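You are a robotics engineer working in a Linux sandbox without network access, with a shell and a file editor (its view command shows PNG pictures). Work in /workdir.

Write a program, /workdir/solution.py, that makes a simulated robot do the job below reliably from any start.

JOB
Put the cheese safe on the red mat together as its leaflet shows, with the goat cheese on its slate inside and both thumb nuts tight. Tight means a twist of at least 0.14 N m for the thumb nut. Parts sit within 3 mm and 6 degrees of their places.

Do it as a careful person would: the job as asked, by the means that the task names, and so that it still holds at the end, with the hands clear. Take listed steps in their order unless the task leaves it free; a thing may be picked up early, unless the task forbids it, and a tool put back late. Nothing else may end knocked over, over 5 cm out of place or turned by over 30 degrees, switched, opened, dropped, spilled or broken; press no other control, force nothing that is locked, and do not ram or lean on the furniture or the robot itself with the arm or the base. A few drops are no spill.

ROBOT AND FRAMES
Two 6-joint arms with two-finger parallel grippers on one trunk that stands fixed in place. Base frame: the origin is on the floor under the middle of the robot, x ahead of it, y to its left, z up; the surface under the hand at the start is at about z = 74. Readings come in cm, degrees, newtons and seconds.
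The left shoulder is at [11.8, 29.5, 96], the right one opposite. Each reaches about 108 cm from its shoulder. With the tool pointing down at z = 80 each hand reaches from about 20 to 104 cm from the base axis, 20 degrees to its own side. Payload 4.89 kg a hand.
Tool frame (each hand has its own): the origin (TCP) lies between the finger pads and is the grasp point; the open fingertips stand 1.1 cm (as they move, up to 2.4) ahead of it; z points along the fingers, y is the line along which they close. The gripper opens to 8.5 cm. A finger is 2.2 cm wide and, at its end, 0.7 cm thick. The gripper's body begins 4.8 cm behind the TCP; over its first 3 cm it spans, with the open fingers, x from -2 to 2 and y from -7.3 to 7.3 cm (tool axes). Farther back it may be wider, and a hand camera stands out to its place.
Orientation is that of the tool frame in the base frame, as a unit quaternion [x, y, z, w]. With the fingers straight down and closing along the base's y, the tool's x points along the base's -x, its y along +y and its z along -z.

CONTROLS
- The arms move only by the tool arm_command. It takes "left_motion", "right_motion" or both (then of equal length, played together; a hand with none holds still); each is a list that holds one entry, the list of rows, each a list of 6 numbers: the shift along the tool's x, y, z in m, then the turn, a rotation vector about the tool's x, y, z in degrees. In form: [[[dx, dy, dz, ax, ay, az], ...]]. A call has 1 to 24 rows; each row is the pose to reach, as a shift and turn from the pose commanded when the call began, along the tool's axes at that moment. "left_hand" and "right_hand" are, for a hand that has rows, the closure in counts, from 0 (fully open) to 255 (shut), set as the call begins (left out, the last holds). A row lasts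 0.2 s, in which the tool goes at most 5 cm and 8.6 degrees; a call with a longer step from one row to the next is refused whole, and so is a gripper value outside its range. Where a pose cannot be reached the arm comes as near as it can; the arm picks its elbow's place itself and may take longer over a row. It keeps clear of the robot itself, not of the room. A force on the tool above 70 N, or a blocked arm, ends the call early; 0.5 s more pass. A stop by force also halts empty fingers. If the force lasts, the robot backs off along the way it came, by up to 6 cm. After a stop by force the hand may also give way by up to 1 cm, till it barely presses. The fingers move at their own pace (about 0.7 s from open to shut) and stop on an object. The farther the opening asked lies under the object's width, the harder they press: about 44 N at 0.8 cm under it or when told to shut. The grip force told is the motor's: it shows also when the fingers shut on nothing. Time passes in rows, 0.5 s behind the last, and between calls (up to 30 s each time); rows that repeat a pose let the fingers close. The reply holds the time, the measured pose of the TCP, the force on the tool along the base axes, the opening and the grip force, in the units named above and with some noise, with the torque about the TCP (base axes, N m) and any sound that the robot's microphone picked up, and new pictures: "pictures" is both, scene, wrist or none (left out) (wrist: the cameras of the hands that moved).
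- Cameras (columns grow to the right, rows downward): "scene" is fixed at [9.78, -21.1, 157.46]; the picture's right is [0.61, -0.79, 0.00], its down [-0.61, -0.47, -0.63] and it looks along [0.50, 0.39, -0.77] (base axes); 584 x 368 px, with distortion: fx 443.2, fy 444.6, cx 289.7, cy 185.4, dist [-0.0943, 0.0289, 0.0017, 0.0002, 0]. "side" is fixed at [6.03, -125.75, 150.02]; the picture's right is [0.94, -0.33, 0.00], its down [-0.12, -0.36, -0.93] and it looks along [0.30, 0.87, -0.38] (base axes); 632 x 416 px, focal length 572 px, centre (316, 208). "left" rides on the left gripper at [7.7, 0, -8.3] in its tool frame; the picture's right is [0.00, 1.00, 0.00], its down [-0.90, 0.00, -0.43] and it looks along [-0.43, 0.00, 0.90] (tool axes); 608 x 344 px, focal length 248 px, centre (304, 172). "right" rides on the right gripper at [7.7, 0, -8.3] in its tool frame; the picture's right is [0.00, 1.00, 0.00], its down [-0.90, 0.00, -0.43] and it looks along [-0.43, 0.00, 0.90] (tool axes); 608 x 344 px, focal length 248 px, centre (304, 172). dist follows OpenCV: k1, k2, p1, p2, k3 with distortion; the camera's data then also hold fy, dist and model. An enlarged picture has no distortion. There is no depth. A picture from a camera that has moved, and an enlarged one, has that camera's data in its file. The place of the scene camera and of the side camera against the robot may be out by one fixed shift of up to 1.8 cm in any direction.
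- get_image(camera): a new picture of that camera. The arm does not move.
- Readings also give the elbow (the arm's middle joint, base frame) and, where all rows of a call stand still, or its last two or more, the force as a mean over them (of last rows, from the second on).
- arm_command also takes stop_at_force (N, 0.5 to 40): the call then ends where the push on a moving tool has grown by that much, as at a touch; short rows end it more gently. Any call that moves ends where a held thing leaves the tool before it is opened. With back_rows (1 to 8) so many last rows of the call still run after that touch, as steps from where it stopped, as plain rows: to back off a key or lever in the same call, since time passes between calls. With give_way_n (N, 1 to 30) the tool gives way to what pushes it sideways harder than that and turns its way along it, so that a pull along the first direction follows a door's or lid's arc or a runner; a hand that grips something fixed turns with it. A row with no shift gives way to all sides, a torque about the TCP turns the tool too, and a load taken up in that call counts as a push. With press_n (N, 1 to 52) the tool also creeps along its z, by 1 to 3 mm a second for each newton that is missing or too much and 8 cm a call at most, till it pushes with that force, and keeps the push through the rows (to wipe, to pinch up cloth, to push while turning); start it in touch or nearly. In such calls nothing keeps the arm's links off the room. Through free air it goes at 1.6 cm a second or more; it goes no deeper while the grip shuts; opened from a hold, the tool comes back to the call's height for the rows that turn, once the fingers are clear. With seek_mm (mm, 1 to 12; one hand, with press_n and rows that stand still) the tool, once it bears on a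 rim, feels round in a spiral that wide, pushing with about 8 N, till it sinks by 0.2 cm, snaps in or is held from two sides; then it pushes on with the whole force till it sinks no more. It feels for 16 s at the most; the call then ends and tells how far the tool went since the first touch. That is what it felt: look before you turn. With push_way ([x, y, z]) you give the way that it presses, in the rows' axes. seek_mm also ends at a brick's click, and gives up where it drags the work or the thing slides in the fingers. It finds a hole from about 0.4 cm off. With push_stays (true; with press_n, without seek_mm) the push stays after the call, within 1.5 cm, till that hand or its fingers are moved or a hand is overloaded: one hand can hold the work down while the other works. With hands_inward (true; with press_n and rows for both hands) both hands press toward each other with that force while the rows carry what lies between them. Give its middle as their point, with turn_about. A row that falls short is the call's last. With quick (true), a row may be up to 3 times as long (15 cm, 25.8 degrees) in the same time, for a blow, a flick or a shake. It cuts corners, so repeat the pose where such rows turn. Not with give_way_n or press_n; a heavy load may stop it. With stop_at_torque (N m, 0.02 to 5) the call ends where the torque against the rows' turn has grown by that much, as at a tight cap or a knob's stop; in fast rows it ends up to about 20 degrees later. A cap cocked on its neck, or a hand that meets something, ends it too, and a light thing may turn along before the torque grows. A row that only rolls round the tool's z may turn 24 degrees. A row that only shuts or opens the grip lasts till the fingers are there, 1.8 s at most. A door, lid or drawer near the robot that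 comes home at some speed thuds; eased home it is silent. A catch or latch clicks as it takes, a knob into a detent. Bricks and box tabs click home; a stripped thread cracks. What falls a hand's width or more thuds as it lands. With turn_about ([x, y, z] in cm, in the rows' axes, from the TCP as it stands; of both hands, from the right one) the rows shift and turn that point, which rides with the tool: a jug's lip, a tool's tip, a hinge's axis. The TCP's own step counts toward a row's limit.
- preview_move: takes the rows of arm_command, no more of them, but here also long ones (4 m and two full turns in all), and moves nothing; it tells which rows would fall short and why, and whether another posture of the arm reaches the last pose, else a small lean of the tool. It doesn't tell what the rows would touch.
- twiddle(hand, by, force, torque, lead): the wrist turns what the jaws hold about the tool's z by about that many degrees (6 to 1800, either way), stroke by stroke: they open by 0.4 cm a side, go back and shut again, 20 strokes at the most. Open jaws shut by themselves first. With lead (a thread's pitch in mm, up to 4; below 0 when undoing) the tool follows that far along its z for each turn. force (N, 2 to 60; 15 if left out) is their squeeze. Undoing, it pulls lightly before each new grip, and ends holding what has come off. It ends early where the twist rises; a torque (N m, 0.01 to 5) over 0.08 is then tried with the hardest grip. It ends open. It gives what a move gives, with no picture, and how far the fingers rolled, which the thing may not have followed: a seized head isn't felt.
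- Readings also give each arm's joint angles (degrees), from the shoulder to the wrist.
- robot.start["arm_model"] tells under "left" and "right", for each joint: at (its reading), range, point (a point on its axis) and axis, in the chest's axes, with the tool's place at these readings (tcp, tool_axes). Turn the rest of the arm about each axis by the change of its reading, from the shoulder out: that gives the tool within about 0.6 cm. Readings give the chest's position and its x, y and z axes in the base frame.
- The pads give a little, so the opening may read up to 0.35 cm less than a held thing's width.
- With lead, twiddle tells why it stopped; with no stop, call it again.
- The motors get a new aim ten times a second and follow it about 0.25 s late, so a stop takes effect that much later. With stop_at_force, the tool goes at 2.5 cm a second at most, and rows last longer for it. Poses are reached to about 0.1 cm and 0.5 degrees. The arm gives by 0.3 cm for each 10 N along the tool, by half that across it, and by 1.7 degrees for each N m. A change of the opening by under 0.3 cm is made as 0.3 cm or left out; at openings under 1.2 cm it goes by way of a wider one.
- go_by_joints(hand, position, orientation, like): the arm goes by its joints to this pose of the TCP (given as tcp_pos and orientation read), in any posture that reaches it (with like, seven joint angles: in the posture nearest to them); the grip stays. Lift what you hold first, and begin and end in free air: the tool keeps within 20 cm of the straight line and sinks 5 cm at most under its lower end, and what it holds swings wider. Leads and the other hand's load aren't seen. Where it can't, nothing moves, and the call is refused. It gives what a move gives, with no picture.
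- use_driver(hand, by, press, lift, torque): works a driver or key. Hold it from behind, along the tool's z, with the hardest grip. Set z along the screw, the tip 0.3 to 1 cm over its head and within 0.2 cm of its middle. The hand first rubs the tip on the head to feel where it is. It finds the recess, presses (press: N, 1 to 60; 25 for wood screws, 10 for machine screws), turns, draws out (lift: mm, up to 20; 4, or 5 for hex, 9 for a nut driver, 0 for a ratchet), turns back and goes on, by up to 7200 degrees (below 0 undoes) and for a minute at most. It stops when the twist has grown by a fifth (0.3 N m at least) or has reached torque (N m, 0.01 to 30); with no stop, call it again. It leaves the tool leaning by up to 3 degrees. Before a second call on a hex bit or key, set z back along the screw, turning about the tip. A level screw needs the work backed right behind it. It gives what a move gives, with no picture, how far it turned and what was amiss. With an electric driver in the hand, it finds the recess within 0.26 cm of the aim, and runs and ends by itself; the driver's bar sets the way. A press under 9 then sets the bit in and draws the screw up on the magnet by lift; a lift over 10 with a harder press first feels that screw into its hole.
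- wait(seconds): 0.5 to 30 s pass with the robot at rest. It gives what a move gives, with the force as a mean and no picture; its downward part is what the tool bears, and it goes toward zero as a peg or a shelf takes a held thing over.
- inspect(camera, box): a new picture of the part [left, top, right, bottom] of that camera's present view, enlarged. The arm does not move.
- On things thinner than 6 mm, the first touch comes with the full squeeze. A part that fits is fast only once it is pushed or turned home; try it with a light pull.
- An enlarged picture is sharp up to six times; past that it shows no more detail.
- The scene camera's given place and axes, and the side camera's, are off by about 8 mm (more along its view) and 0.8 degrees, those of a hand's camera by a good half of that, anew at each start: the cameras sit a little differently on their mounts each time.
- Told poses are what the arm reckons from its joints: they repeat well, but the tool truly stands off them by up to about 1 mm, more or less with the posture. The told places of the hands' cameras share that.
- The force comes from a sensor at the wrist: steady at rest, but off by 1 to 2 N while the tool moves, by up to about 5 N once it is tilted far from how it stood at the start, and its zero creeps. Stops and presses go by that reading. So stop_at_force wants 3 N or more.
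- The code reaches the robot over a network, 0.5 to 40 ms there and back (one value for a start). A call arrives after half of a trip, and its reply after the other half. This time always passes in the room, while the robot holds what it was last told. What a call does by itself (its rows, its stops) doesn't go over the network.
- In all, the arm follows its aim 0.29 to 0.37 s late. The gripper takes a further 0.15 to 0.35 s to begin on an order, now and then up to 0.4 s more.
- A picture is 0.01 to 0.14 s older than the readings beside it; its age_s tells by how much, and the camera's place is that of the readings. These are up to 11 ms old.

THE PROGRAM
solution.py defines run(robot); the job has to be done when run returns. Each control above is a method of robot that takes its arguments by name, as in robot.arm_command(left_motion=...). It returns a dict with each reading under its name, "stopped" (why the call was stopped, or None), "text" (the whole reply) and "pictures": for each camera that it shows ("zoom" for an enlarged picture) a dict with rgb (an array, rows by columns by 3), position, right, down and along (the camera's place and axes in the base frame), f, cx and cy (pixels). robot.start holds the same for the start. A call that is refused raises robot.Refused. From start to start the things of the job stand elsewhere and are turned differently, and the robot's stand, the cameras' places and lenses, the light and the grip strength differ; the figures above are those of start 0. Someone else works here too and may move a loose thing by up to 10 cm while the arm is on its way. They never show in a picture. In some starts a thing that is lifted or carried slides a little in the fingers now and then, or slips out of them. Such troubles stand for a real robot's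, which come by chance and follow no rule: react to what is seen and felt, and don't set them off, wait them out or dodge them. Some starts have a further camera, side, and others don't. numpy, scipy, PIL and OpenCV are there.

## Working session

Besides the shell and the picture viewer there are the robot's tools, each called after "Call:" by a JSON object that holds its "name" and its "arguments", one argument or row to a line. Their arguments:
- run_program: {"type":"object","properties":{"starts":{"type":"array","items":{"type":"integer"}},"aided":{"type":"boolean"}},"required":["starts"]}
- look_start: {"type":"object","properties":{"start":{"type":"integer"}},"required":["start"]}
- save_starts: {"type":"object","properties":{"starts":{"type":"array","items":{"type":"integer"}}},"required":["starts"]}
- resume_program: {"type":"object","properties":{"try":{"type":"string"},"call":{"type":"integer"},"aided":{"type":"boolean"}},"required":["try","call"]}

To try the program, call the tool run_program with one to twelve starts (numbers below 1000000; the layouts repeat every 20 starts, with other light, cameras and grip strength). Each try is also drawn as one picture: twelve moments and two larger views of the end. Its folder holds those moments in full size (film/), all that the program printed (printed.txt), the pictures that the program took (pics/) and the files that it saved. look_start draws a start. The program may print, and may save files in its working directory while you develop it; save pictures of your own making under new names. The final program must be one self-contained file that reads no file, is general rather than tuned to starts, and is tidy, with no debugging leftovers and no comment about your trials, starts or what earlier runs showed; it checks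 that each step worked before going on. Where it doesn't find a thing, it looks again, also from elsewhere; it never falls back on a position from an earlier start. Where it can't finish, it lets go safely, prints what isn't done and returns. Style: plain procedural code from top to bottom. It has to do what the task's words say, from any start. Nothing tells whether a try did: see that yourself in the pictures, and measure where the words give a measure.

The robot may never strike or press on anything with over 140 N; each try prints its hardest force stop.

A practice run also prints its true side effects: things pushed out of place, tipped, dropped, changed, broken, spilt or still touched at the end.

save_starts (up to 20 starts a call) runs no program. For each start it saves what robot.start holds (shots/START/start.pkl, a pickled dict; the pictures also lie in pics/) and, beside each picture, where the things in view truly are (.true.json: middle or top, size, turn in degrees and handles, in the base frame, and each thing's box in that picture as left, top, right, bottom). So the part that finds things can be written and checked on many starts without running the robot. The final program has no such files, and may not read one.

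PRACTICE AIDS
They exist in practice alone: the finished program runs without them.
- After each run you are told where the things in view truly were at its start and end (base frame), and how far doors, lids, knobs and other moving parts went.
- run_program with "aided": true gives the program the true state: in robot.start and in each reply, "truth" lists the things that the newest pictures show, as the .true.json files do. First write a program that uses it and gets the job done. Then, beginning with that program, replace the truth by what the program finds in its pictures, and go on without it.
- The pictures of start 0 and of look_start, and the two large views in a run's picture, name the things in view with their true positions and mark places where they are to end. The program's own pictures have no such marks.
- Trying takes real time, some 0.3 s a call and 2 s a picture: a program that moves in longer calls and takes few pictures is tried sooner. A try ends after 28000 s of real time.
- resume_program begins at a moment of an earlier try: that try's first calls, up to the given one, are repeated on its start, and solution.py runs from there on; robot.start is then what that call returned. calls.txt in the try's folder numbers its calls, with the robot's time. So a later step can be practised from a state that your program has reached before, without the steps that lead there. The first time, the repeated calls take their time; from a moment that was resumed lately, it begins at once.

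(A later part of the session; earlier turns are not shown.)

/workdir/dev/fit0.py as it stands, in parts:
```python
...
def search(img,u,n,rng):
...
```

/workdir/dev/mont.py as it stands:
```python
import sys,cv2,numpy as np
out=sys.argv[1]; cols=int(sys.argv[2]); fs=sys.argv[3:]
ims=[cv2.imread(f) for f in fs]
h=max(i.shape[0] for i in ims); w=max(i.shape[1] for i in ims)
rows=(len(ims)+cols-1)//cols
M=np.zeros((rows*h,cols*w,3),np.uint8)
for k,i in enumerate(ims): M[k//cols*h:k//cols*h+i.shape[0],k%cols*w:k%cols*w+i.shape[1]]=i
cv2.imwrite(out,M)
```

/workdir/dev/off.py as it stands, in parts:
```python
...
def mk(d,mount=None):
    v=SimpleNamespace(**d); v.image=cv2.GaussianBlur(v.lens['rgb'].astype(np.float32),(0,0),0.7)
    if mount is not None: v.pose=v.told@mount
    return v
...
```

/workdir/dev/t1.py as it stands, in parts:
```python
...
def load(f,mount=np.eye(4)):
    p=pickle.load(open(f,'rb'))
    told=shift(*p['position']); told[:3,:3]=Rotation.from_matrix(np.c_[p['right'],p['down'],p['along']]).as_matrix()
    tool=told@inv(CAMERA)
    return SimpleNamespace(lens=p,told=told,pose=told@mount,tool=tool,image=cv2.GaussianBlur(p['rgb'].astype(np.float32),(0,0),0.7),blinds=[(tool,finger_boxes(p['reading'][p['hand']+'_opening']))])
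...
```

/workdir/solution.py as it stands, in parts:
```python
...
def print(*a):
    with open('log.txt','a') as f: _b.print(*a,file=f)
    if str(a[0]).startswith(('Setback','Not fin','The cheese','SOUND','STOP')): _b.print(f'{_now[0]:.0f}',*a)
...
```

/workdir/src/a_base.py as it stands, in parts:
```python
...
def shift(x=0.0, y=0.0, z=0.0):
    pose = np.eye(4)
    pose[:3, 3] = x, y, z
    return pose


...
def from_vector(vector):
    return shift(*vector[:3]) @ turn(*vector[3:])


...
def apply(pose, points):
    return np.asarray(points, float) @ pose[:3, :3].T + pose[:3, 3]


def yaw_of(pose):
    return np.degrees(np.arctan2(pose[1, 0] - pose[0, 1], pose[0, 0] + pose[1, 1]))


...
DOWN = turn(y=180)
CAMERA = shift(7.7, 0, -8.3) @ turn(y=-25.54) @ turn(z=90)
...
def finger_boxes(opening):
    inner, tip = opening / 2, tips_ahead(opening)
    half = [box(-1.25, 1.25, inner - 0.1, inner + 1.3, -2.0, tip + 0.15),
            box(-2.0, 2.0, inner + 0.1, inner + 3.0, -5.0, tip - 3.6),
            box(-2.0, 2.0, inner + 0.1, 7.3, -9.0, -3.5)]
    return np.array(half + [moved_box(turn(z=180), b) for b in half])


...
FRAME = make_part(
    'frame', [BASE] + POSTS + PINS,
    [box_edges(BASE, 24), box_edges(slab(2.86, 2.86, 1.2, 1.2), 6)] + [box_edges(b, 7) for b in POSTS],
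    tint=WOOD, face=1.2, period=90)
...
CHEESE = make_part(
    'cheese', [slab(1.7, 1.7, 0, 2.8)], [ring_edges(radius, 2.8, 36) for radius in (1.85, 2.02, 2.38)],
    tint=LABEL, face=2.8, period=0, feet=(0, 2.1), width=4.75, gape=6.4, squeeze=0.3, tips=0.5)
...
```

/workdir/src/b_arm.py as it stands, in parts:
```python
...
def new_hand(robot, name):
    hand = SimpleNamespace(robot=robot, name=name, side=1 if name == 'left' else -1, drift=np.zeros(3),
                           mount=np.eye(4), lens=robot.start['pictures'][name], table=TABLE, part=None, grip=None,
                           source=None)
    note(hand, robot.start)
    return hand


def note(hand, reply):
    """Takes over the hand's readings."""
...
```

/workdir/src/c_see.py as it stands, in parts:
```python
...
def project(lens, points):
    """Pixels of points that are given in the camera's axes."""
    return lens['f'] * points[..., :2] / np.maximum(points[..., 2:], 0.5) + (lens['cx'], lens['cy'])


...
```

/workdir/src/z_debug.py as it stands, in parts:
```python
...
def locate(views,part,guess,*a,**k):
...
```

```bash
cd /workdir; grep -n -i twiddle runs/018_start30/calls.txt | head -5 | cut -c1-300; sed -n '330,345p' runs/018_start30/calls.txt | cut -c1-200; ls runs/018_start28/*.jpg | tr '\n' ' ' | sed 's/runs.018_start28.//g'
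```

```text
349:349 716.7 s twiddle
350:350 781.6 s twiddle
351:351 816.4 s twiddle
429:429 959.1 s twiddle
507:507 1102.9 s twiddle
330 625.1 s arm_command
331 627.0 s arm_command
332 628.4 s arm_command
333 629.9 s arm_command
334 631.4 s arm_command
335 633.2 s arm_command
336 633.3 s inspect
337 634.5 s arm_command
338 636.4 s arm_command
339 638.5 s arm_command
340 638.5 s inspect
341 640.6 s arm_command
342 641.8 s arm_command
343 643.7 s arm_command
344 645.8 s arm_command
345 645.8 s inspect
fit001_slate.jpg fit002_slate.jpg fit003_slate.jpg fit004_frame.jpg fit005_slate.jpg fit006_frame.jpg fit007_frame.jpg fit008_slate.jpg fit009_chees.jpg fit010_chees.jpg fit011_chees.jpg fit012_frame.jpg fit013_chees.jpg fit014_frame.jpg fit015_frame.jpg fit016_chees.jpg fit017_panel.jpg fit018_panel.jpg fit019_panel.jpg fit020_frame.jpg fit021_frame.jpg fit022_panel.jpg fit023_panel.jpg fit024_panel.jpg fit025_panel.jpg fit026_frame.jpg fit027_frame.jpg fit028_panel.jpg fit029_panel.jpg fit030_panel.jpg fit031_panel.jpg fit032_frame.jpg fit033_frame.jpg fit034_panel.jpg fit035_panel.jpg fit036_panel.jpg fit037_panel.jpg fit038_frame.jpg fit039_frame.jpg fit040_panel.jpg fit041_roof.jpg fit042_roof.jpg fit043_roof.jpg fit044_frame.jpg fit045_roof.jpg fit046_roof.jpg fit047_thumb.jpg fit048_thumb.jpg fit049_thumb.jpg fit050_roof.jpg fit051_roof.jpg fit052_thumb.jpg fit053_thumb.jpg fit054_thumb.jpg fit055_roof.jpg fit056_thumb.jpg fit057_thumb.jpg fit058_thumb.jpg fit059_thumb.jpg fit060_roof.jpg fit061_roof.jpg fit062_thumb.jpg fit063_thumb.jpg fit064_thumb.jpg fit065_roof.jpg fit066_thumb.jpg survey1.jpg survey2.jpg 
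```

```bash
cd /workdir; for d in runs/00[2-9]* runs/01[0-3]*; do echo "== $d $(grep -c twiddle $d/calls.txt) $(wc -l < $d/calls.txt)"; done; for d in runs/00[2-9]* runs/01[0-3]*; do if [ $(grep -c twiddle $d/calls.txt) -gt 0 ]; then echo == $d; tail -25 $d/printed.txt | cut -c1-420; fi; done | tail -90
```

```text
== runs/002_start0 0 19
== runs/003_start0 0 36
== runs/004_start0 0 189
== runs/005_start0 0 85
== runs/006_start0 0 35
== runs/007_start0 0 104
== runs/008_start0 0 162
== runs/008_start1 0 162
== runs/009_start0 0 4
== runs/010_start0 6 334
== runs/011_start0 0 121
== runs/012_start0 0 144
== runs/013_start0 0 156
== runs/010_start0
left_contact_force: [-0.7, 0.6, -0.6]
left_mean force: [-0.61, 0.4, -0.74]
left_ft_torque: [-0.08, -0.1, 0.01]
left_opening: 3.75
left_gripper_force: 0.1
left_joint angles: [-34.9, -27.0, 0.0, 122.5, 95.6, 90.0, -35.0]
left_elbow: [-9.41, 30.39, 133.89]
right_tcp_pos: [63.59, -1.22, 87.59]
right_orientation: [-0.308, 0.951, -0.002, 0.006]
right_contact_force: [-0.6, -0.2, 0.0]
right_mean force: [-0.77, -0.27, -0.07]
right_ft_torque: [0.02, -0.08, 0.0]
right_opening: 3.27
right_gripper_force: 0.0
right_joint angles: [24.4, 35.6, 0.0, 83.3, 119.5, 90.3, -11.5]
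right_elbow: [28.21, -31.08, 130.61]
chest position: [0.0, 0.02, 96.02]
chest axes: [[1.0, 0.0, 0.0], [0.0, 1.0, 0.0], [0.0, 0.0, 1.0]]
fingers rolled: 249.0
strokes: 4
stopped: the twist at the wrist rose to the torque asked for
{'stopped': 'the twist at the wrist rose to the torque asked for', 'time': 871.2, 'chest position': [0.0, 0.02, 96.02], 'chest axes': [[1.0, 0.0, 0.0], [0.0, 1.0, 0.0], [0.0, 0.0, 1.0]], 'fingers rolled': 249.0, 'strokes': 4, 'truth': [{'name': 'cheese safe frame', 'centre': [58.1, 4.0, 79.7], 'size': [12.8, 12.8, 11.4], 'yaw': -89.0, 'tilt': 0, 'foot_top_z': [74.0, 85.4]}, {'name': 'cheese slate', 'centre': [58.1, 4
0.18760759903599133
  [fit080 frame 0.31 n=107] frame [ 58.749   4.647  74.016   0.      0.002 -99.863] 0.31
  [fit081 thumb nut 0.44 n=64] thumb nut sits [ 0.126  0.076  0.32   0.35  -0.891 -0.   ] 0.44
```

```bash
cd /workdir; grep -n -E 'fingers rolled|strokes|stopped:|_ft_torque|^0\.[0-9]+$|^time' runs/010_start0/printed.txt | cut -c1-160 | grep -v "{'" | tail -60; grep -n -B3 -A25 'def tighten' runs/010_start0/solution.py
```

```text
112:time: 562.0
117:left_ft_torque: [-0.06, -0.03, 0.01]
126:right_ft_torque: [0.01, -0.08, 0.03]
133:fingers rolled: 1060.0
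134:strokes: 7
136:0.44993305815011375
137:time: 628.0
142:left_ft_torque: [-0.09, -0.01, 0.01]
151:right_ft_torque: [0.03, -0.12, 0.01]
158:fingers rolled: 900.0
159:strokes: 6
161:0.3300960694993851
162:time: 662.3
167:left_ft_torque: [-0.05, 0.05, 0.0]
176:right_ft_torque: [0.01, -0.1, 0.01]
183:fingers rolled: 209.0
184:strokes: 4
185:stopped: the twist at the wrist rose to the torque asked for
187:0.31221036152075143
198:time: 770.5
203:left_ft_torque: [-0.01, -0.09, 0.0]
212:right_ft_torque: [0.08, -0.1, 0.02]
219:fingers rolled: 1020.0
220:strokes: 7
222:0.4471313358942486
223:time: 835.4
228:left_ft_torque: [-0.06, -0.06, 0.0]
237:right_ft_torque: [0.07, -0.11, 0.01]
244:fingers rolled: 900.0
245:strokes: 6
247:0.1770610040599232
248:time: 871.2
253:left_ft_torque: [-0.08, -0.1, 0.01]
262:right_ft_torque: [0.02, -0.08, 0.0]
269:fingers rolled: 249.0
270:strokes: 4
271:stopped: the twist at the wrist rose to the torque asked for
273:0.18760759903599133
```

```bash
cd /workdir; grep -n -B12 -A14 'twiddle' runs/010_start0/solution.py | cut -c1-220 | head -70; sed -n '163,190p' runs/010_start0/printed.txt | cut -c1-200 | grep -v '^left\|^chest'
```

```text
611-    lower_to(job, hand, seat, -0.3, 0.1)
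612-    release(job, hand, seat)
613-
614-
615-def put_nut(job, quarter):
616-    hand, seat = fetch(job, NUT, turn(z=quarter) @ shift(POST, POST, POST_TOP + ROOF_PLATE))
617-    line_up(job, hand, seat, 4.0, [(-1, -1.5, 0), (-1, 1.5, 0), (1.5, 0, 5.6)], [(0, 0, 0)], 0)
618-    goal = job.frame @ shift(z=1.4) @ seat @ inv(hand.grip)
619-    move(hand, goal, 1.5)
620-    settle(hand, goal, apply(hand.grip, [(0, 0, 0)]), 0.02)
621-    lower_to(job, hand, seat, -0.3, 0.08)
622-    for _ in range(3):
623:        reply = note(hand, hand.robot.twiddle(hand=hand.name, by=1800, force=15, torque=0.2, lead=1.0))
624-        print(reply['text'])
625-        print({k: v for k, v in reply.items() if k not in ('text', 'pictures') and not k.startswith(('left', 'right'))})
626-        print(height_over(job, hand, seat))
627-        if reply['stopped']:
628-            break
629-    release(job, hand, seat)
630-
631-
632-def run(robot):
633-    job = SimpleNamespace(hands=[new_hand(robot, name) for name in ('left', 'right')], placed=[])
634-    survey(job)
635-    job.frame = find(job, FRAME)
636-    for hand in job.hands:
637-        calibrate(job, hand)
right_tcp_pos: [38.11, -47.91, 105.97]
right_orientation: [0.0, 1.0, 0.0, -0.004]
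right_contact_force: [-0.8, -0.2, 0.7]
right_mean force: [-0.76, -0.16, 0.57]
right_ft_torque: [0.01, -0.1, 0.01]
right_opening: 8.53
right_gripper_force: 0.0
right_joint angles: [-34.4, -26.6, 0.0, 122.1, 95.1, 90.2, -34.5]
right_elbow: [-9.3, -30.71, 133.99]
fingers rolled: 209.0
strokes: 4
stopped: the twist at the wrist rose to the torque asked for
{'stopped': 'the twist at the wrist rose to the torque asked for', 'time': 662.3, 'chest position': [0.0, 0.02, 96.02], 'chest axes': [[1.0, 0.0, 0.0], [0.0, 1.0, 0.0], [0.0, 0.0, 1.0]], 'fingers roll
0.31221036152075143
  [fit074 frame 0.76 n=151] frame [ 58.985   4.848  74.03    0.025  -0.017 -98.457] 0.76
  [fit075 thumb nut 0.97 n=64] thumb nut sits [-0.005 -0.048  0.117  0.022 -0.066 -0.   ] 0.97
TRUTH {'name': 'thumb nut', 'centre': [71.2, -3.4, 74.8], 'size': [2.2, 2.2, 1.6], 'yaw': 21.0, 'tilt': 0, 'foot_top_z': [74.0, 75.6]}
```

```bash
cd /workdir; grep -n twiddle runs/018_start28/calls.txt; grep -E 'grip thumb' runs/018_start28/log.txt runs/018_start30/log.txt | head -6
cat > dev/x_head.py <<'E'
np.set_printoptions(precision=2,suppress=True,linewidth=200)
def truth(hand,tag=''):
    r=note(hand,hand.robot.get_image(camera=hand.name)); T={}
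    for t in r['truth']: T.setdefault(t['name'],[]).append(t)
    f=T['cheese safe frame'][0]; c=T.get('goat cheese box',[None])[0]
    n=min(T['thumb nut'],key=lambda t:norm(np.array(t['centre'])-hand.tool[:3,3]))
    print(tag,'t',r['time'],'frame',f['centre'][:2],f['yaw'],f['tilt'],'cheese',c and (np.array(c['centre'][:2])-f['centre'][:2],c['yaw']),'nut',n['centre'],n['yaw'],'tool',hand.tool[:3,3],round(yaw_of(hand.tool@DOWN),1),'tz',r[hand.name+'_ft_torque'][2],'op',hand.opening,r[hand.name+'_gripper_force'],r[hand.name+'_contact_force'])
def busy(robot):
    n=min(('left','right'),key=lambda n:robot.start[n+'_tcp_pos'][2])
    robot.start.setdefault('pictures',{}).setdefault(n,None)
    return new_hand(robot,n)
E
cat > dev/x1.py <<'E'
def run(robot):
    hand=busy(robot); truth(hand,'start')
    for _ in range(8):
        r=note(hand,robot.twiddle(hand=hand.name,by=450,force=15,torque=0.06,lead=1.0)); truth(hand,f"tw {r['fingers rolled']} {r['stopped']}")
        if r['stopped']: break
    for tq in (0.16,0.2,0.25):
        r=note(hand,robot.twiddle(hand=hand.name,by=200,force=15,torque=tq,lead=1.0)); truth(hand,f"tw{tq} {r['fingers rolled']} {r['strokes']} {r['stopped']}")
E
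cat > dev/xb.sh <<'E'
cd /workdir; cat src/a_base.py src/b_arm.py src/c_see.py src/d_find.py src/e_steps.py dev/x_head.py dev/$1.py > solution.py; python -c "import solution"
E
sh dev/xb.sh x1
```

```text
354:354 719.1 s twiddle
355:355 782.9 s twiddle
356:356 816.5 s twiddle
426:426 1007.6 s twiddle
427:427 1072.4 s twiddle
428:428 1105.5 s twiddle
runs/018_start28/log.txt:grip thumb nut right [ 76.25 -20.5   74.     0.  ] roll 3 clear 3.0
runs/018_start28/log.txt:grip thumb nut right [ 69.6   -9.12  85.05 -83.55] roll 0 clear 0.67
runs/018_start28/log.txt:grip thumb nut left [74.  1. 74.  0.] roll -149 clear 1.12
runs/018_start28/log.txt:grip thumb nut left [ 57.59   0.43  85.05 -84.09] roll 3 clear 0.71
runs/018_start30/log.txt:grip thumb nut right [ 43.5 -13.   74.    0. ] roll -1 clear 3.0
runs/018_start30/log.txt:grip thumb nut right [ 73.63 -15.4   85.05 -78.29] roll 1 clear 0.67
```

Call:
{"name": "resume_program", "arguments": {
  "try": "018_start28",
  "call": 353,
  "aided": true
}}

```text
start 28: the program crashed; ended at 648 s after 1 calls; force stops 0; side effects: none; picture: runs/019_start28/film.png
truly, at the start (base frame, cm): cheese safe frame middle [63.4, -4.4, 79.7], turned -84.0 degrees; cheese slate middle [73.9, -29.6, 74.6], turned -85.0 degrees; goat cheese box middle [78.1, -7.7, 75.4], turned 12.0 degrees; gauze panel middle [48.4, 11.1, 78.7], turned -83.0 degrees; gauze panel middle [52.6, 11.7, 78.7], turned -83.0 degrees; gauze panel middle [56.8, 12.2, 78.7], turned -83.0 degrees; gauze panel middle [60.9, 12.8, 78.7], turned -83.0 degrees; cheese safe roof middle [55.2, -26.8, 75.6], turned 165.0 degrees; thumb nut middle [76.2, -20.8, 74.8], turned 52.0 degrees; thumb nut middle [73.9, 0.9, 74.8], turned 98.0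 degrees; panel holder middle [54.7, 11.9, 74.8], turned -83.0 degrees; small valve middle [56.0, 30.0, 77.7], turned -125.0 degrees; control knob middle [56.0, 23.7, 74.9], turned -30.0 degrees; small valve middle [62.0, 30.0, 77.7], turned -40.0 degrees; control knob middle [62.5, 23.7, 74.9], turned -130.0 degrees; short valve holder middle [59.0, 30.0, 74.8], turned -90.0 degrees
truly, at the end (base frame, cm): cheese safe frame middle [63.6, -4.4, 79.7], turned -84.0 degrees; cheese slate middle [63.7, -4.5, 75.4], turned -84.0 degrees; goat cheese box middle [63.9, -5.0, 77.5], turned -34.0 degrees; gauze panel middle [63.1, 0.8, 79.4], turned 6.0 degrees; gauze panel middle [64.2, -9.7, 79.4], turned -174.0 degrees; gauze panel middle [58.3, -4.9, 79.4], turned -84.0 degrees; gauze panel middle [68.8, -3.9, 79.4], turned -84.0 degrees; cheese safe roof middle [63.6, -4.5, 85.4], turned -174.0 degrees; thumb nut middle [69.5, -9.3, 86.1], turned 45.0 degrees; thumb nut middle [73.9, 0.9, 74.8], turned 98.0 degrees; leaflet middle [93.6, -5.7, 87.3], turned -90.0 degrees; panel holder middle [54.7, 11.9, 74.8], turned -82.0 degrees; grinder spring middle [59.0, -38.5, 75.0], turned -90.0 degrees; grinder body middle [69.0, -43.5, 78.3], turned -90.0 degrees; control knob middle [62.5, 23.7, 74.9], turned -130.0 degrees; control knob middle [56.0, 23.7, 74.9], turned -30.0 degrees
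Traceback (most recent call last):
  File "solution.py", line 1005, in run
    hand=busy(robot); truth(hand,'start')
                      ~~~~~^^^^^^^^^^^^^^
  File "solution.py", line 995, in truth
    r=note(hand,hand.robot.get_image(camera=hand.name)); T={}
  File "solution.py", line 191, in note
    hand.tool = shift(*(reply[hand.name + '_tcp_pos'] + hand.drift))
                        ~~~~~^^^^^^^^^^^^^^^^^^^^^^^^
KeyError: 'right_tcp_pos'
```

```bash
cd /workdir/runs/018_start28; grep -E '^\s+\[0(1[0-9]|2[0-9]|3[0-9]|4[0-6])|lowered|sits' log.txt | cut -c1-120 | head -70; python ../../dev/mont.py /tmp/m.jpg 1 fit016_chees.jpg fit022_panel.jpg fit028_panel.jpg fit034_panel.jpg fit040_panel.jpg
```

```text
lowered False [ 0.03 -0.    0.17  0.08 -0.21 -0.22]
sits slate [ 0.04  0.03 -0.    0.11  0.03  0.12] 0.97
  [010 t=199 cheese 0.99/0.99 n=108 [78.14 -7.54 74.06  0.05 -0.23  0.  ]]
  [011 t=218 cheese 0.97/0.97 n=159 [63.4  -4.16 87.38 -0.12 -0.01  6.1 ]]
  [012 t=218 frame 0.89/0.89 n=590 [ 63.42  -4.19  74.06  -0.01  -0.01 -83.54]]
  [013 t=223 cheese 0.95/0.95 n=175 [63.4  -4.21 78.17 -0.18 -0.01  6.59]]
  [014 t=223 frame 0.90/0.90 n=463 [ 63.44  -4.18  74.04   0.02  -0.05 -83.55]]
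lowered False [ 0.02  0.01  0.08 -0.17  0.12 -0.03]
  [015 t=248 frame 0.88/0.88 n=852 [ 63.44  -4.21  74.03   0.    -0.02 -83.51]]
  [016 t=248 cheese 0.88/0.88 n=216 [ 63.46  -4.18  76.14  -0.03   0.   -83.51]]
sits cheese [-0.02  0.03  0.01 -0.04 -0.   -0.  ] 0.88
  [017 t=261 panel 0.99/0.96 n=81 [60.99 12.72 74.53 -0.22  0.   97.6 ]]
  [018 t=265 panel 0.95/0.95 n=161 [61.   12.71 74.5  -0.36  0.12 97.79]]
  [019 t=280 panel 0.99/0.99 n=134 [ 68.67  -3.52  86.79  -0.52  -0.37 -83.35]]
  [020 t=280 frame 0.91/0.91 n=481 [ 63.49  -4.36  74.02  -0.03  -0.   -83.54]]
lowered True [-0.01  0.01  9.05 -0.1   0.42 -0.03]
lowered True [-0.03  0.01  7.9  -0.1   0.42 -0.03]
lowered True [-0.02  0.04  0.55 -0.1   0.42 -0.03]
lowered False [-0.05  0.04  0.06 -0.02  0.33 -0.03]
  [021 t=316 frame 0.90/0.90 n=781 [ 63.5   -4.35  74.02  -0.02  -0.   -83.58]]
  [022 t=316 panel 0.81/0.81 n=202 [ 68.72  -3.77  75.22  -0.17  -0.09 -83.7 ]]
sits panel [-0.    0.01  0.01 -0.05 -0.15 -0.12] 0.81
  [023 t=324 panel 0.95/0.95 n=81 [48.51 11.1  74.52 -0.12  0.07 97.64]]
  [024 t=329 panel 0.92/0.92 n=144 [48.55 11.04 74.5  -0.49  0.24 97.75]]
  [025 t=350 panel 0.99/0.99 n=135 [62.73  0.81 86.71 -0.2  -0.23  6.39]]
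  [026 t=350 frame 0.89/0.89 n=450 [ 63.5   -4.37  74.02  -0.02  -0.03 -83.62]]
lowered True [-0.02  0.    9.01  0.2   0.04  0.05]
lowered True [-0.03  0.    7.94  0.2   0.04  0.05]
lowered True [-0.03  0.02  0.53  0.2   0.04  0.05]
lowered False [-0.04  0.05  0.01  0.2   0.04  0.05]
  [027 t=382 frame 0.89/0.89 n=721 [ 63.5   -4.37  74.    -0.01  -0.01 -83.46]]
  [028 t=382 panel 0.84/0.84 n=202 [62.89  0.85 75.19 -0.1  -0.14  6.45]]
sits panel [-0.02  0.01 -0.02 -0.1  -0.14 -0.09] 0.84
  [029 t=391 panel 1.00/0.96 n=81 [56.85 12.2  74.46  0.62 -0.91 97.79]]
  [030 t=396 panel 0.98/0.98 n=84 [56.91 12.16 74.47 -0.73 -0.16 97.8 ]]
  [031 t=412 panel 0.95/0.95 n=135 [ 58.22  -4.9   86.83  -0.58  -0.11 -83.67]]
  [032 t=412 frame 0.89/0.89 n=355 [ 63.48  -4.33  74.02  -0.02  -0.02 -83.58]]
lowered True [-0.02  0.01  9.11  0.21 -0.16 -0.04]
lowered True [-0.   -0.01  7.91  0.21 -0.16 -0.04]
lowered True [ 0.03  0.01  0.42  0.21 -0.16 -0.04]
lowered False [ 0.03  0.01  0.03  0.21 -0.16 -0.04]
  [033 t=448 frame 0.91/0.91 n=712 [ 63.48  -4.35  74.02  -0.01   0.   -83.51]]
  [034 t=448 panel 0.89/0.75 n=195 [58.29 -4.95 75.25  0.07  0.08 96.5 ]]
sits panel [-0.02 -0.03  0.03  0.08 -0.    0.01] 0.89
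  [035 t=463 panel 0.86/0.75 n=118 [52.59 11.29 74.55  0.03  0.97 97.52]]
  [036 t=467 panel 0.86/0.78 n=101 [52.57 11.87 74.51  0.41 -0.13 97.63]]
  [037 t=485 panel 0.98/0.97 n=111 [64.04 -9.55 86.82  0.13 -0.05  6.76]]
  [038 t=485 frame 0.89/0.89 n=315 [ 63.43  -4.21  74.05   0.    -0.02 -83.55]]
lowered True [-0.01  0.05  9.05 -0.17 -0.    0.06]
lowered True [ 0.    0.06  7.92 -0.17 -0.    0.06]
lowered True [ 0.03  0.03  0.46 -0.17 -0.    0.06]
lowered False [-0.02  0.01  0.03 -0.17 -0.    0.06]
  [039 t=518 frame 0.85/0.85 n=558 [ 63.45  -4.17  74.02  -0.01  -0.01 -83.43]]
  [040 t=518 panel 0.88/0.88 n=172 [  64.16   -9.4    75.14    0.51    0.24 -173.17]]
sits panel [-0.09  0.03 -0.08 -0.15  0.35  0.26] 0.88
  [041 t=528 roof 0.98/0.98 n=122 [ 55.29 -26.67  74.02   0.29  -0.17  75.57]]
  [042 t=533 roof 0.99/0.99 n=82 [ 55.29 -26.68  74.06   0.09  -0.22  75.57]]
  [043 t=552 roof 0.87/0.36 n=167 [66.63 -3.81 86.22 -0.04  0.21  7.12]]
  [044 t=552 frame 0.92/0.92 n=356 [ 63.44  -4.19  74.03   0.01  -0.01 -83.43]]
lowered False [ 0.03 -0.02  0.04 -0.17 -0.3   0.07]
  [045 t=579 roof 0.91/0.91 n=181 [ 63.5   -4.22  83.87   0.01  -0.01 -83.25]]
  [046 t=579 roof 0.91/0.91 n=183 [ 63.5   -4.23  83.88   0.27   0.15 -83.25]]
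sits roof [ 0.02  0.    0.01  0.09  0.27 -0.  ] 0.91
lowered False [ 0.1  -0.05  0.64  0.44 -0.04  0.16]
sits thumb nut [-0.05 -0.06  0.58  0.41  0.03 -0.  ] 0.94
sits thumb nut [-0.05 -0.1   0.01  0.28 -0.11  0.  ] 0.86
lowered False [-0.    0.03  0.66 -0.13  0.3   0.23]
sits thumb nut [-0.05  0.11  0.6   0.19  0.09  0.  ] 0.94
sits thumb nut [-0.03  0.12  0.01  0.02 -0.07 -0.  ] 0.87
```

View /tmp/m.jpg

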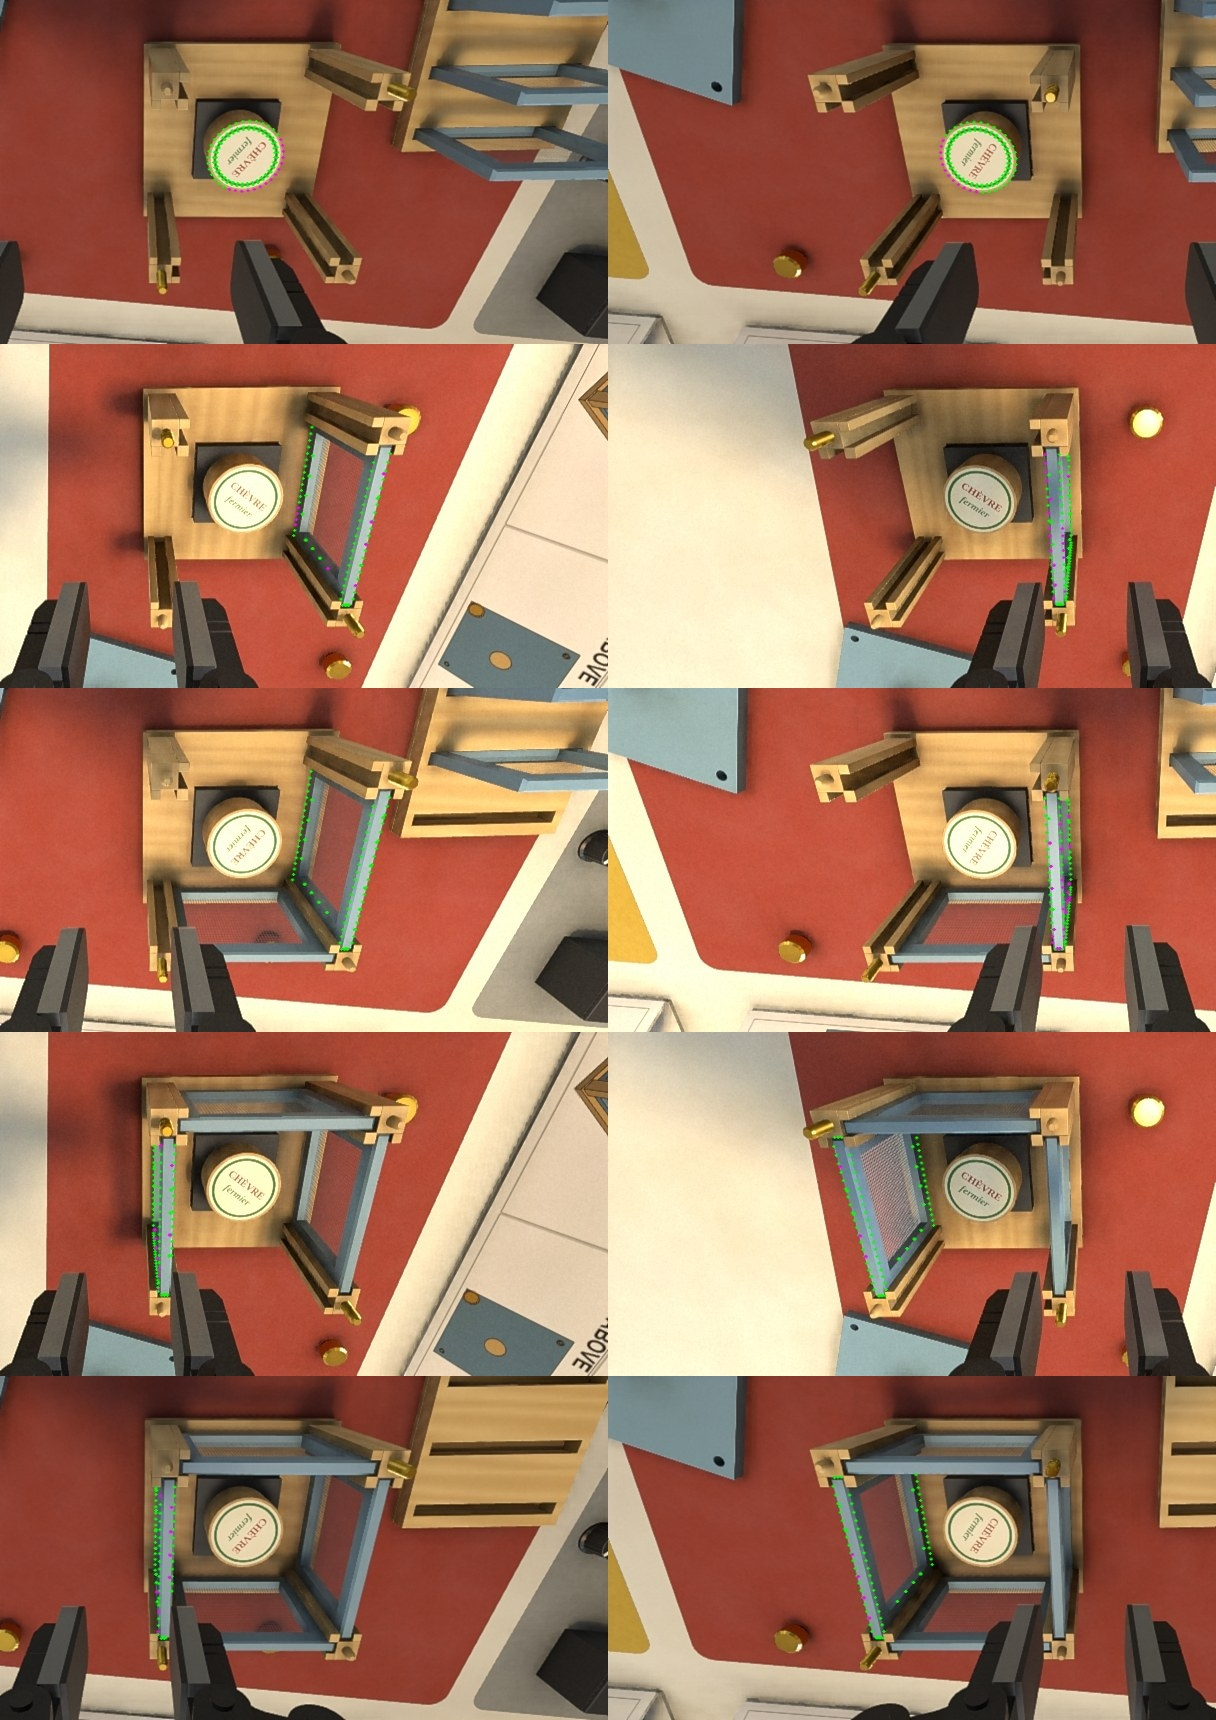

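```bash
cd /workdir/runs/018_start28; ls pics | wc -l; ls pics | sed -n '60,70p'; cat pics/$(ls pics | grep json | sed -n 50p); grep -n -E 'inspect|get_image' calls.txt | sed -n '28,70p' | tr '\n' ' '
```

```text
192
080_right.png
088_zoom.json
088_zoom.png
090_zoom.json
090_zoom.png
100_right.json
100_right.png
101_zoom.json
101_zoom.png
104_right.json
104_right.png
{"position": [67.82, 4.12, 103.46], "right": [0.9935, 0.114, 0.0006], "down": [0.1024, -0.8953, 0.4336], "along": [0.0499, -0.4307, -0.9011], "f": 822.0, "cx": 317.2, "cy": 340.7, "age_s": 0.024}71:71 137.5 s inspect 79:79 154.2 s get_image 80:80 154.3 s inspect 82:82 159.7 s get_image 83:83 159.8 s inspect 94:94 179.3 s inspect 98:98 184.2 s inspect 103:103 194.5 s inspect 105:105 199.1 s inspect 114:114 218.1 s get_image 115:115 218.1 s inspect 117:117 223.1 s get_image 118:118 223.2 s inspect 129:129 242.4 s inspect 133:133 247.5 s inspect 139:139 260.6 s inspect 141:141 265.3 s inspect 149:149 279.7 s get_image 150:150 279.7 s inspect 166:166 311.5 s inspect 170:170 316.5 s inspect 175:175 324.5 s inspect 177:177 329.2 s inspect 188:188 349.8 s get_image 189:189 349.9 s inspect 202:202 377.0 s inspect 206:206 382.1 s inspect 211:211 391.0 s inspect 213:213 395.7 s inspect 222:222 411.8 s get_image 223:223 411.8 s inspect 239:239 443.3 s inspect 243:243 448.3 s inspect 249:249 462.6 s inspect 251:251 467.4 s inspect 260:260 484.7 s get_image 261:261 484.7 s inspect 275:275 512.5 s inspect 279:279 517.6 s inspect 284:284 528.3 s inspect 286:286 533.1 s inspect 295:295 551.5 s get_image 296:296 551.5 s inspect 
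```

```bash
cd /workdir; cat > dev/drift.py <<'E'
import json,re
exec(open('/workdir/dev/off.py').read())
def pic(f):
    j=json.load(open(f[:-3]+'json')); j['rgb']=cv2.imread(f)[:,:,::-1].copy()
    told=shift(*j['position']); told[:3,:3]=Rotation.from_matrix(np.c_[j['right'],j['down'],j['along']]).as_matrix()
    tool=told@inv(CAMERA)
    return mk(dict(lens=j,told=told,pose=told,tool=tool,blinds=[(tool,finger_boxes(2.6))]))
for d in sys.argv[1:]:
    L=open(d+'/log.txt').read()
    F=from_vector(np.array(re.search(r'studs \[.*?\] \[(.*?)\]',L).group(1).split(),float))
    calls=[l.split() for l in open(d+'/calls.txt')]
    fs=sorted(glob.glob(d+'/pics/*.png'),key=lambda f:int(f.split('/')[-1].split('_')[0])); fs=[f for f in fs if not f.split('/')[-1].startswith('000')]
    ts=[float(c[1]) for c in calls if c[-1] in('inspect','get_image')]
    print(d,len(fs),len(ts)); o=[]
    for f,t in zip(fs,ts):
        if 'zoom' not in f or t<230 or t>900: continue
        v=pic(f); c=project(v.lens,apply(inv(v.pose),apply(F,(0,0,5))))
        if v.lens['f']>620 or abs(c[0]-304)>120 or abs(c[1]-172)>100: continue
        P,sh=locate([v],FRAME,F,0.8,3,(1,1,.5,.5,.5,5))
        if sh<.5: continue
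        Q,s2=locate([v],CHEESE,P@shift(z=2.1),1,0,(1,1,.02,.1,.1,1))
        if s2>.6: o.append(f'{t:.0f}:{(inv(P)@Q)[0,3]:.2f},{(inv(P)@Q)[1,3]:.2f}')
    print('  '.join(o))
E
python dev/drift.py runs/018_start{28,35,31,37,34,26,27,32}
```

```text
runs/018_start28 92 92
242:-0.03,0.03  248:-0.02,0.03  312:-0.02,0.03  316:-0.01,0.01  377:-0.03,0.03  382:-0.02,0.03  443:-0.02,0.02  448:-0.01,0.01
runs/018_start35 115 115
245:0.00,-0.02  250:0.01,-0.02  308:0.01,-0.02  313:0.02,-0.04  370:0.00,-0.02  375:0.02,-0.02  434:0.02,-0.03  439:0.02,-0.04  495:0.00,-0.03  500:0.02,-0.02
runs/018_start31 115 115
433:0.02,-0.05  439:0.03,-0.04  498:0.03,-0.05  504:0.04,-0.06  561:0.02,-0.04  566:0.03,-0.04  627:0.03,-0.05  632:0.04,-0.07  695:0.02,-0.05  700:0.04,-0.04
runs/018_start37 111 111
246:-0.01,0.04  251:0.00,0.04  321:0.01,0.03  326:0.01,0.02  414:-0.01,0.04  419:0.00,0.04  478:0.00,0.03  484:0.01,0.02  547:-0.01,0.04  552:0.01,0.04
runs/018_start34 95 95
237:-0.26,-0.17  242:-0.08,-0.18  377:-0.01,-0.02  383:-0.09,-0.16  446:-0.10,0.07
runs/018_start26 97 97
249:-0.27,0.20  254:-0.03,-0.22  331:-0.06,-0.01  336:-0.06,-0.03  342:-0.07,-0.01  348:-0.06,-0.02  413:-0.08,-0.01  418:-0.07,-0.02  477:-0.06,-0.02  482:-0.06,-0.03  543:-0.08,-0.01  548:-0.06,-0.01
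runs/018_start27 95 95
251:-0.01,-0.01  256:-0.01,0.00  318:-0.01,-0.01  323:-0.00,-0.00  379:-0.08,0.04  384:0.01,0.01  462:-0.01,-0.02  467:-0.01,0.01  525:-0.10,0.04  530:-0.00,0.01
runs/018_start32 92 92
261:-0.05,-0.03  267:0.01,-0.09  328:0.01,-0.10  334:0.02,-0.11  394:-0.00,-0.09  400:0.01,-0.10  473:0.01,-0.10  478:0.01,-0.11  540:-0.01,-0.09  545:0.01,-0.10
```

```bash
cd /workdir; sed -n '295,354p' runs/018_start28/calls.txt | tr '\n' ';'; echo; sed -n '/\[044/,/sits thumb/p' runs/018_start28/log.txt | cut -c1-130
python - <<'E'
p='/workdir/dev/x_head.py'; s=open(p).read()
s=s.replace("r=note(hand,hand.robot.get_image(camera=hand.name)); T={}\n    for t in r['truth']:","r=hand.reply; T={}\n    for t in hand.robot.get_image(camera=hand.name)['truth']:")
open(p,'w').write(s)
E
cat > dev/x0.py <<'E'
def run(robot):
    print({k:v for k,v in robot.start.items() if k.endswith(('tcp_pos','force','opening','torque','stopped','heard'))})
E
sh dev/xb.sh x0
```

```text
295 551.5 s get_image;296 551.5 s inspect;297 553.6 s arm_command;298 555.1 s arm_command;299 556.7 s arm_command;300 558.3 s arm_command;301 562.9 s arm_command;302 564.5 s arm_command;303 566.7 s arm_command;304 568.5 s arm_command;305 569.9 s arm_command;306 571.4 s arm_command;307 572.8 s arm_command;308 574.6 s arm_command;309 574.6 s inspect;310 575.8 s arm_command;311 577.6 s arm_command;312 579.4 s arm_command;313 579.4 s inspect;314 581.8 s arm_command;315 583.0 s arm_command;316 585.4 s arm_command;317 590.0 s arm_command;318 590.0 s inspect;319 595.1 s arm_command;320 595.1 s inspect;321 597.3 s arm_command;322 599.7 s arm_command;323 601.5 s arm_command;324 603.9 s arm_command;325 605.4 s arm_command;326 607.2 s arm_command;327 610.6 s arm_command;328 610.6 s get_image;329 610.6 s inspect;330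 612.3 s arm_command;331 613.9 s arm_command;332 615.5 s arm_command;333 617.1 s arm_command;334 620.6 s arm_command;335 622.9 s arm_command;336 624.7 s arm_command;337 626.1 s arm_command;338 627.5 s arm_command;339 628.9 s arm_command;340 630.9 s arm_command;341 630.9 s inspect;342 632.1 s arm_command;343 633.9 s arm_command;344 635.8 s arm_command;345 635.8 s inspect;346 637.8 s arm_command;347 639.0 s arm_command;348 640.8 s arm_command;349 643.0 s arm_command;350 643.0 s inspect;351 646.0 s arm_command;352 646.0 s inspect;353 648.3 s arm_command;354 719.1 s twiddle;
  [044 t=552 frame 0.92/0.92 n=356 [ 63.44  -4.19  74.03   0.01  -0.01 -83.43]]
lowered False [ 0.03 -0.02  0.04 -0.17 -0.3   0.07]
  [045 t=579 roof 0.91/0.91 n=181 [ 63.5   -4.22  83.87   0.01  -0.01 -83.25]]
  [046 t=579 roof 0.91/0.91 n=183 [ 63.5   -4.23  83.88   0.27   0.15 -83.25]]
sits roof [ 0.02  0.    0.01  0.09  0.27 -0.  ] 0.91
grip thumb nut right [ 76.25 -20.5   74.     0.  ] roll 3 clear 3.0
  [047 t=590 thumb nut 1.00/1.00 n=64 [ 76.19 -20.61  74.08   0.03  -0.44   0.  ]]
  [048 t=595 thumb nut 0.94/0.94 n=64 [ 76.17 -20.59  74.1    0.11  -0.66   0.  ]]
  [049 t=611 thumb nut 0.90/0.89 n=116 [69.61 -8.99 88.67  0.05 -2.24  6.43]]
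in hand [ 0.03 -0.   -0.08 -0.02 -2.09 -0.  ] 0.9
  [050 t=611 roof 0.98/0.98 n=91 [ 63.48  -4.22  83.86   0.01   0.   -83.29]]
lowered False [ 0.1  -0.05  0.64  0.44 -0.04  0.16]
  [051 t=636 roof 0.92/0.92 n=184 [ 63.58  -4.32  83.88   0.02   0.   -83.55]]
  [052 t=636 thumb nut 0.94/0.94 n=70 [ 69.54  -9.08  85.31   0.38  -0.27 -83.55]]
sits thumb nut [-0.05 -0.06  0.58  0.41  0.03 -0.  ] 0.94
```

Call:
{"name": "resume_program", "arguments": {
  "try": "018_start28",
  "call": 333
}}

```text
start 28: the program ran to its end; ended at 617 s after 0 calls; force stops 0; side effects: cs nut0 is still touched; picture: runs/020_start28/film.png
truly, at the start (base frame, cm): cheese safe frame middle [63.4, -4.4, 79.7], turned -84.0 degrees; cheese slate middle [73.9, -29.6, 74.6], turned -85.0 degrees; goat cheese box middle [78.1, -7.7, 75.4], turned 12.0 degrees; gauze panel middle [48.4, 11.1, 78.7], turned -83.0 degrees; gauze panel middle [52.6, 11.7, 78.7], turned -83.0 degrees; gauze panel middle [56.8, 12.2, 78.7], turned -83.0 degrees; gauze panel middle [60.9, 12.8, 78.7], turned -83.0 degrees; cheese safe roof middle [55.2, -26.8, 75.6], turned 165.0 degrees; thumb nut middle [76.2, -20.8, 74.8], turned 52.0 degrees; thumb nut middle [73.9, 0.9, 74.8], turned 98.0 degrees; panel holder middle [54.7, 11.9, 74.8], turned -83.0 degrees; small valve middle [56.0, 30.0, 77.7], turned -125.0 degrees; control knob middle [56.0, 23.7, 74.9], turned -30.0 degrees; small valve middle [62.0, 30.0, 77.7], turned -40.0 degrees; control knob middle [62.5, 23.7, 74.9], turned -130.0 degrees; short valve holder middle [59.0, 30.0, 74.8], turned -90.0 degrees
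truly, at the end (base frame, cm): cheese safe frame middle [63.4, -4.3, 79.7], turned -84.0 degrees; cheese slate middle [63.5, -4.4, 75.4], turned -84.0 degrees; goat cheese box middle [63.5, -4.3, 77.5], turned -31.0 degrees; gauze panel middle [62.8, 0.9, 79.4], turned 7.0 degrees; gauze panel middle [64.0, -9.5, 79.4], turned -174.0 degrees; gauze panel middle [58.2, -4.9, 79.4], turned -84.0 degrees; gauze panel middle [68.7, -3.7, 79.4], turned -84.0 degrees; cheese safe roof middle [63.5, -4.4, 85.4], turned -173.0 degrees; thumb nut middle [69.5, -9.2, 86.9], turned 46.0 degrees; thumb nut middle [73.9, 0.9, 74.8], turned 98.0 degrees; leaflet middle [93.6, -5.7, 87.3], turned -90.0 degrees; panel holder middle [54.7, 11.9, 74.8], turned -82.0 degrees; grinder spring middle [59.0, -38.5, 75.0], turned -90.0 degrees; grinder body middle [69.0, -43.5, 78.3], turned -90.0 degrees; control knob middle [62.5, 23.7, 74.9], turned -130.0 degrees; small valve middle [56.0, 30.0, 77.7], turned -125.0 degrees
{'stopped': None, 'left_tcp_pos': [37.95, 48.01, 106.0], 'left_contact_force': [-0.7, 0.8, 0.5], 'left_mean force': [-0.56, 0.9, 0.35], 'left_ft_torque': [-0.1, -0.1, 0.01], 'left_opening': 2.61, 'left_gripper_force': 0.1, 'right_tcp_pos': [69.63, -9.2, 88.93], 'right_contact_force': [0.1, 0.1, -1.1], 'right_mean force': [0.24, 0.02, -1.19], 'right_ft_torque': [-0.02, 0.05, 0.02], 'right_opening': 2.21, 'right_gripper_force': 32.3}
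```

```bash
tail -3 /workdir/solution.py
```

```text
    return new_hand(robot,n)
def run(robot):
    print({k:v for k,v in robot.start.items() if k.endswith(('tcp_pos','force','opening','torque','stopped','heard'))})
```

Call:
{"name": "resume_program", "arguments": {
  "try": "018_start28",
  "call": 334
}}

```text
start 28: the program ran to its end; ended at 621 s after 0 calls; force stops 0; side effects: cs nut0 is still touched; picture: runs/021_start28/film.png
truly, at the start (base frame, cm): cheese safe frame middle [63.4, -4.4, 79.7], turned -84.0 degrees; cheese slate middle [73.9, -29.6, 74.6], turned -85.0 degrees; goat cheese box middle [78.1, -7.7, 75.4], turned 12.0 degrees; gauze panel middle [48.4, 11.1, 78.7], turned -83.0 degrees; gauze panel middle [52.6, 11.7, 78.7], turned -83.0 degrees; gauze panel middle [56.8, 12.2, 78.7], turned -83.0 degrees; gauze panel middle [60.9, 12.8, 78.7], turned -83.0 degrees; cheese safe roof middle [55.2, -26.8, 75.6], turned 165.0 degrees; thumb nut middle [76.2, -20.8, 74.8], turned 52.0 degrees; thumb nut middle [73.9, 0.9, 74.8], turned 98.0 degrees; panel holder middle [54.7, 11.9, 74.8], turned -83.0 degrees; small valve middle [56.0, 30.0, 77.7], turned -125.0 degrees; control knob middle [56.0, 23.7, 74.9], turned -30.0 degrees; small valve middle [62.0, 30.0, 77.7], turned -40.0 degrees; control knob middle [62.5, 23.7, 74.9], turned -130.0 degrees; short valve holder middle [59.0, 30.0, 74.8], turned -90.0 degrees
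truly, at the end (base frame, cm): cheese safe frame middle [63.6, -4.4, 79.7], turned -84.0 degrees; cheese slate middle [63.7, -4.5, 75.4], turned -84.0 degrees; goat cheese box middle [63.9, -5.0, 77.5], turned -34.0 degrees; gauze panel middle [63.1, 0.8, 79.4], turned 6.0 degrees; gauze panel middle [64.2, -9.7, 79.4], turned -174.0 degrees; gauze panel middle [58.4, -4.9, 79.4], turned -84.0 degrees; gauze panel middle [68.8, -3.9, 79.4], turned -84.0 degrees; cheese safe roof middle [63.6, -4.5, 85.4], turned -174.0 degrees; thumb nut middle [69.5, -9.3, 86.1], turned 45.0 degrees; thumb nut middle [73.9, 0.9, 74.8], turned 98.0 degrees; leaflet middle [93.6, -5.7, 87.3], turned -90.0 degrees; panel holder middle [54.7, 11.9, 74.8], turned -82.0 degrees; grinder spring middle [59.0, -38.5, 75.0], turned -90.0 degrees; grinder body middle [69.0, -43.5, 78.3], turned -90.0 degrees; control knob middle [62.5, 23.7, 74.9], turned -130.0 degrees; small valve middle [56.0, 30.0, 77.7], turned -125.0 degrees
{'stopped': "stopped in row 15 (right hand): the force on the tool changed by as much as was asked; the commanded pose now lies on the row's line, as far along as the tool got", 'left_tcp_pos': [37.95, 48.01, 106.0], 'left_contact_force': [-0.7, 0.9, 0.4], 'left_ft_torque': [-0.12, -0.1, 0.02], 'left_opening': 2.61, 'left_gripper_force': 0.1, 'right_tcp_pos': [69.71, -9.25, 88.1], 'right_contact_force': [0.9, -0.4, -0.5], 'right_ft_torque': [0.0, 0.06, 0.0], 'right_opening': 2.15, 'right_gripper_force': 32.2}
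```

Call:
{"name": "resume_program", "arguments": {
  "try": "018_start28",
  "call": 335
}}

```text
start 28: the program ran to its end; ended at 623 s after 0 calls; force stops 0; side effects: none; picture: runs/022_start28/film.png
truly, at the start (base frame, cm): cheese safe frame middle [63.4, -4.4, 79.7], turned -84.0 degrees; cheese slate middle [73.9, -29.6, 74.6], turned -85.0 degrees; goat cheese box middle [78.1, -7.7, 75.4], turned 12.0 degrees; gauze panel middle [48.4, 11.1, 78.7], turned -83.0 degrees; gauze panel middle [52.6, 11.7, 78.7], turned -83.0 degrees; gauze panel middle [56.8, 12.2, 78.7], turned -83.0 degrees; gauze panel middle [60.9, 12.8, 78.7], turned -83.0 degrees; cheese safe roof middle [55.2, -26.8, 75.6], turned 165.0 degrees; thumb nut middle [76.2, -20.8, 74.8], turned 52.0 degrees; thumb nut middle [73.9, 0.9, 74.8], turned 98.0 degrees; panel holder middle [54.7, 11.9, 74.8], turned -83.0 degrees; small valve middle [56.0, 30.0, 77.7], turned -125.0 degrees; control knob middle [56.0, 23.7, 74.9], turned -30.0 degrees; small valve middle [62.0, 30.0, 77.7], turned -40.0 degrees; control knob middle [62.5, 23.7, 74.9], turned -130.0 degrees; short valve holder middle [59.0, 30.0, 74.8], turned -90.0 degrees
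truly, at the end (base frame, cm): cheese safe frame middle [63.6, -4.4, 79.7], turned -84.0 degrees; cheese slate middle [63.7, -4.5, 75.4], turned -84.0 degrees; goat cheese box middle [63.9, -5.0, 77.5], turned -34.0 degrees; gauze panel middle [63.1, 0.8, 79.4], turned 6.0 degrees; gauze panel middle [64.2, -9.7, 79.4], turned -174.0 degrees; gauze panel middle [58.3, -4.9, 79.4], turned -84.0 degrees; gauze panel middle [68.8, -3.9, 79.4], turned -84.0 degrees; cheese safe roof middle [63.6, -4.5, 85.4], turned -174.0 degrees; thumb nut middle [69.5, -9.3, 86.1], turned 45.0 degrees; thumb nut middle [73.9, 0.9, 74.8], turned 98.0 degrees; leaflet middle [93.6, -5.7, 87.3], turned -90.0 degrees; panel holder middle [54.7, 11.9, 74.8], turned -82.0 degrees; grinder spring middle [59.0, -38.5, 75.0], turned -90.0 degrees; grinder body middle [69.0, -43.5, 78.3], turned -90.0 degrees; control knob middle [62.5, 23.7, 74.9], turned -130.0 degrees; control knob middle [56.0, 23.7, 74.9], turned -30.0 degrees
{'stopped': None, 'left_tcp_pos': [37.95, 48.01, 106.0], 'left_contact_force': [-0.3, 0.9, 0.4], 'left_mean force': [-0.54, 0.97, 0.36], 'left_ft_torque': [-0.1, -0.04, 0.01], 'left_opening': 2.61, 'left_gripper_force': 0.1, 'right_tcp_pos': [69.61, -9.19, 88.08], 'right_contact_force': [0.2, 0.1, -0.7], 'right_mean force': [0.48, -0.02, -0.6], 'right_ft_torque': [-0.02, 0.04, 0.01], 'right_opening': 3.76, 'right_gripper_force': 0.1}
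```

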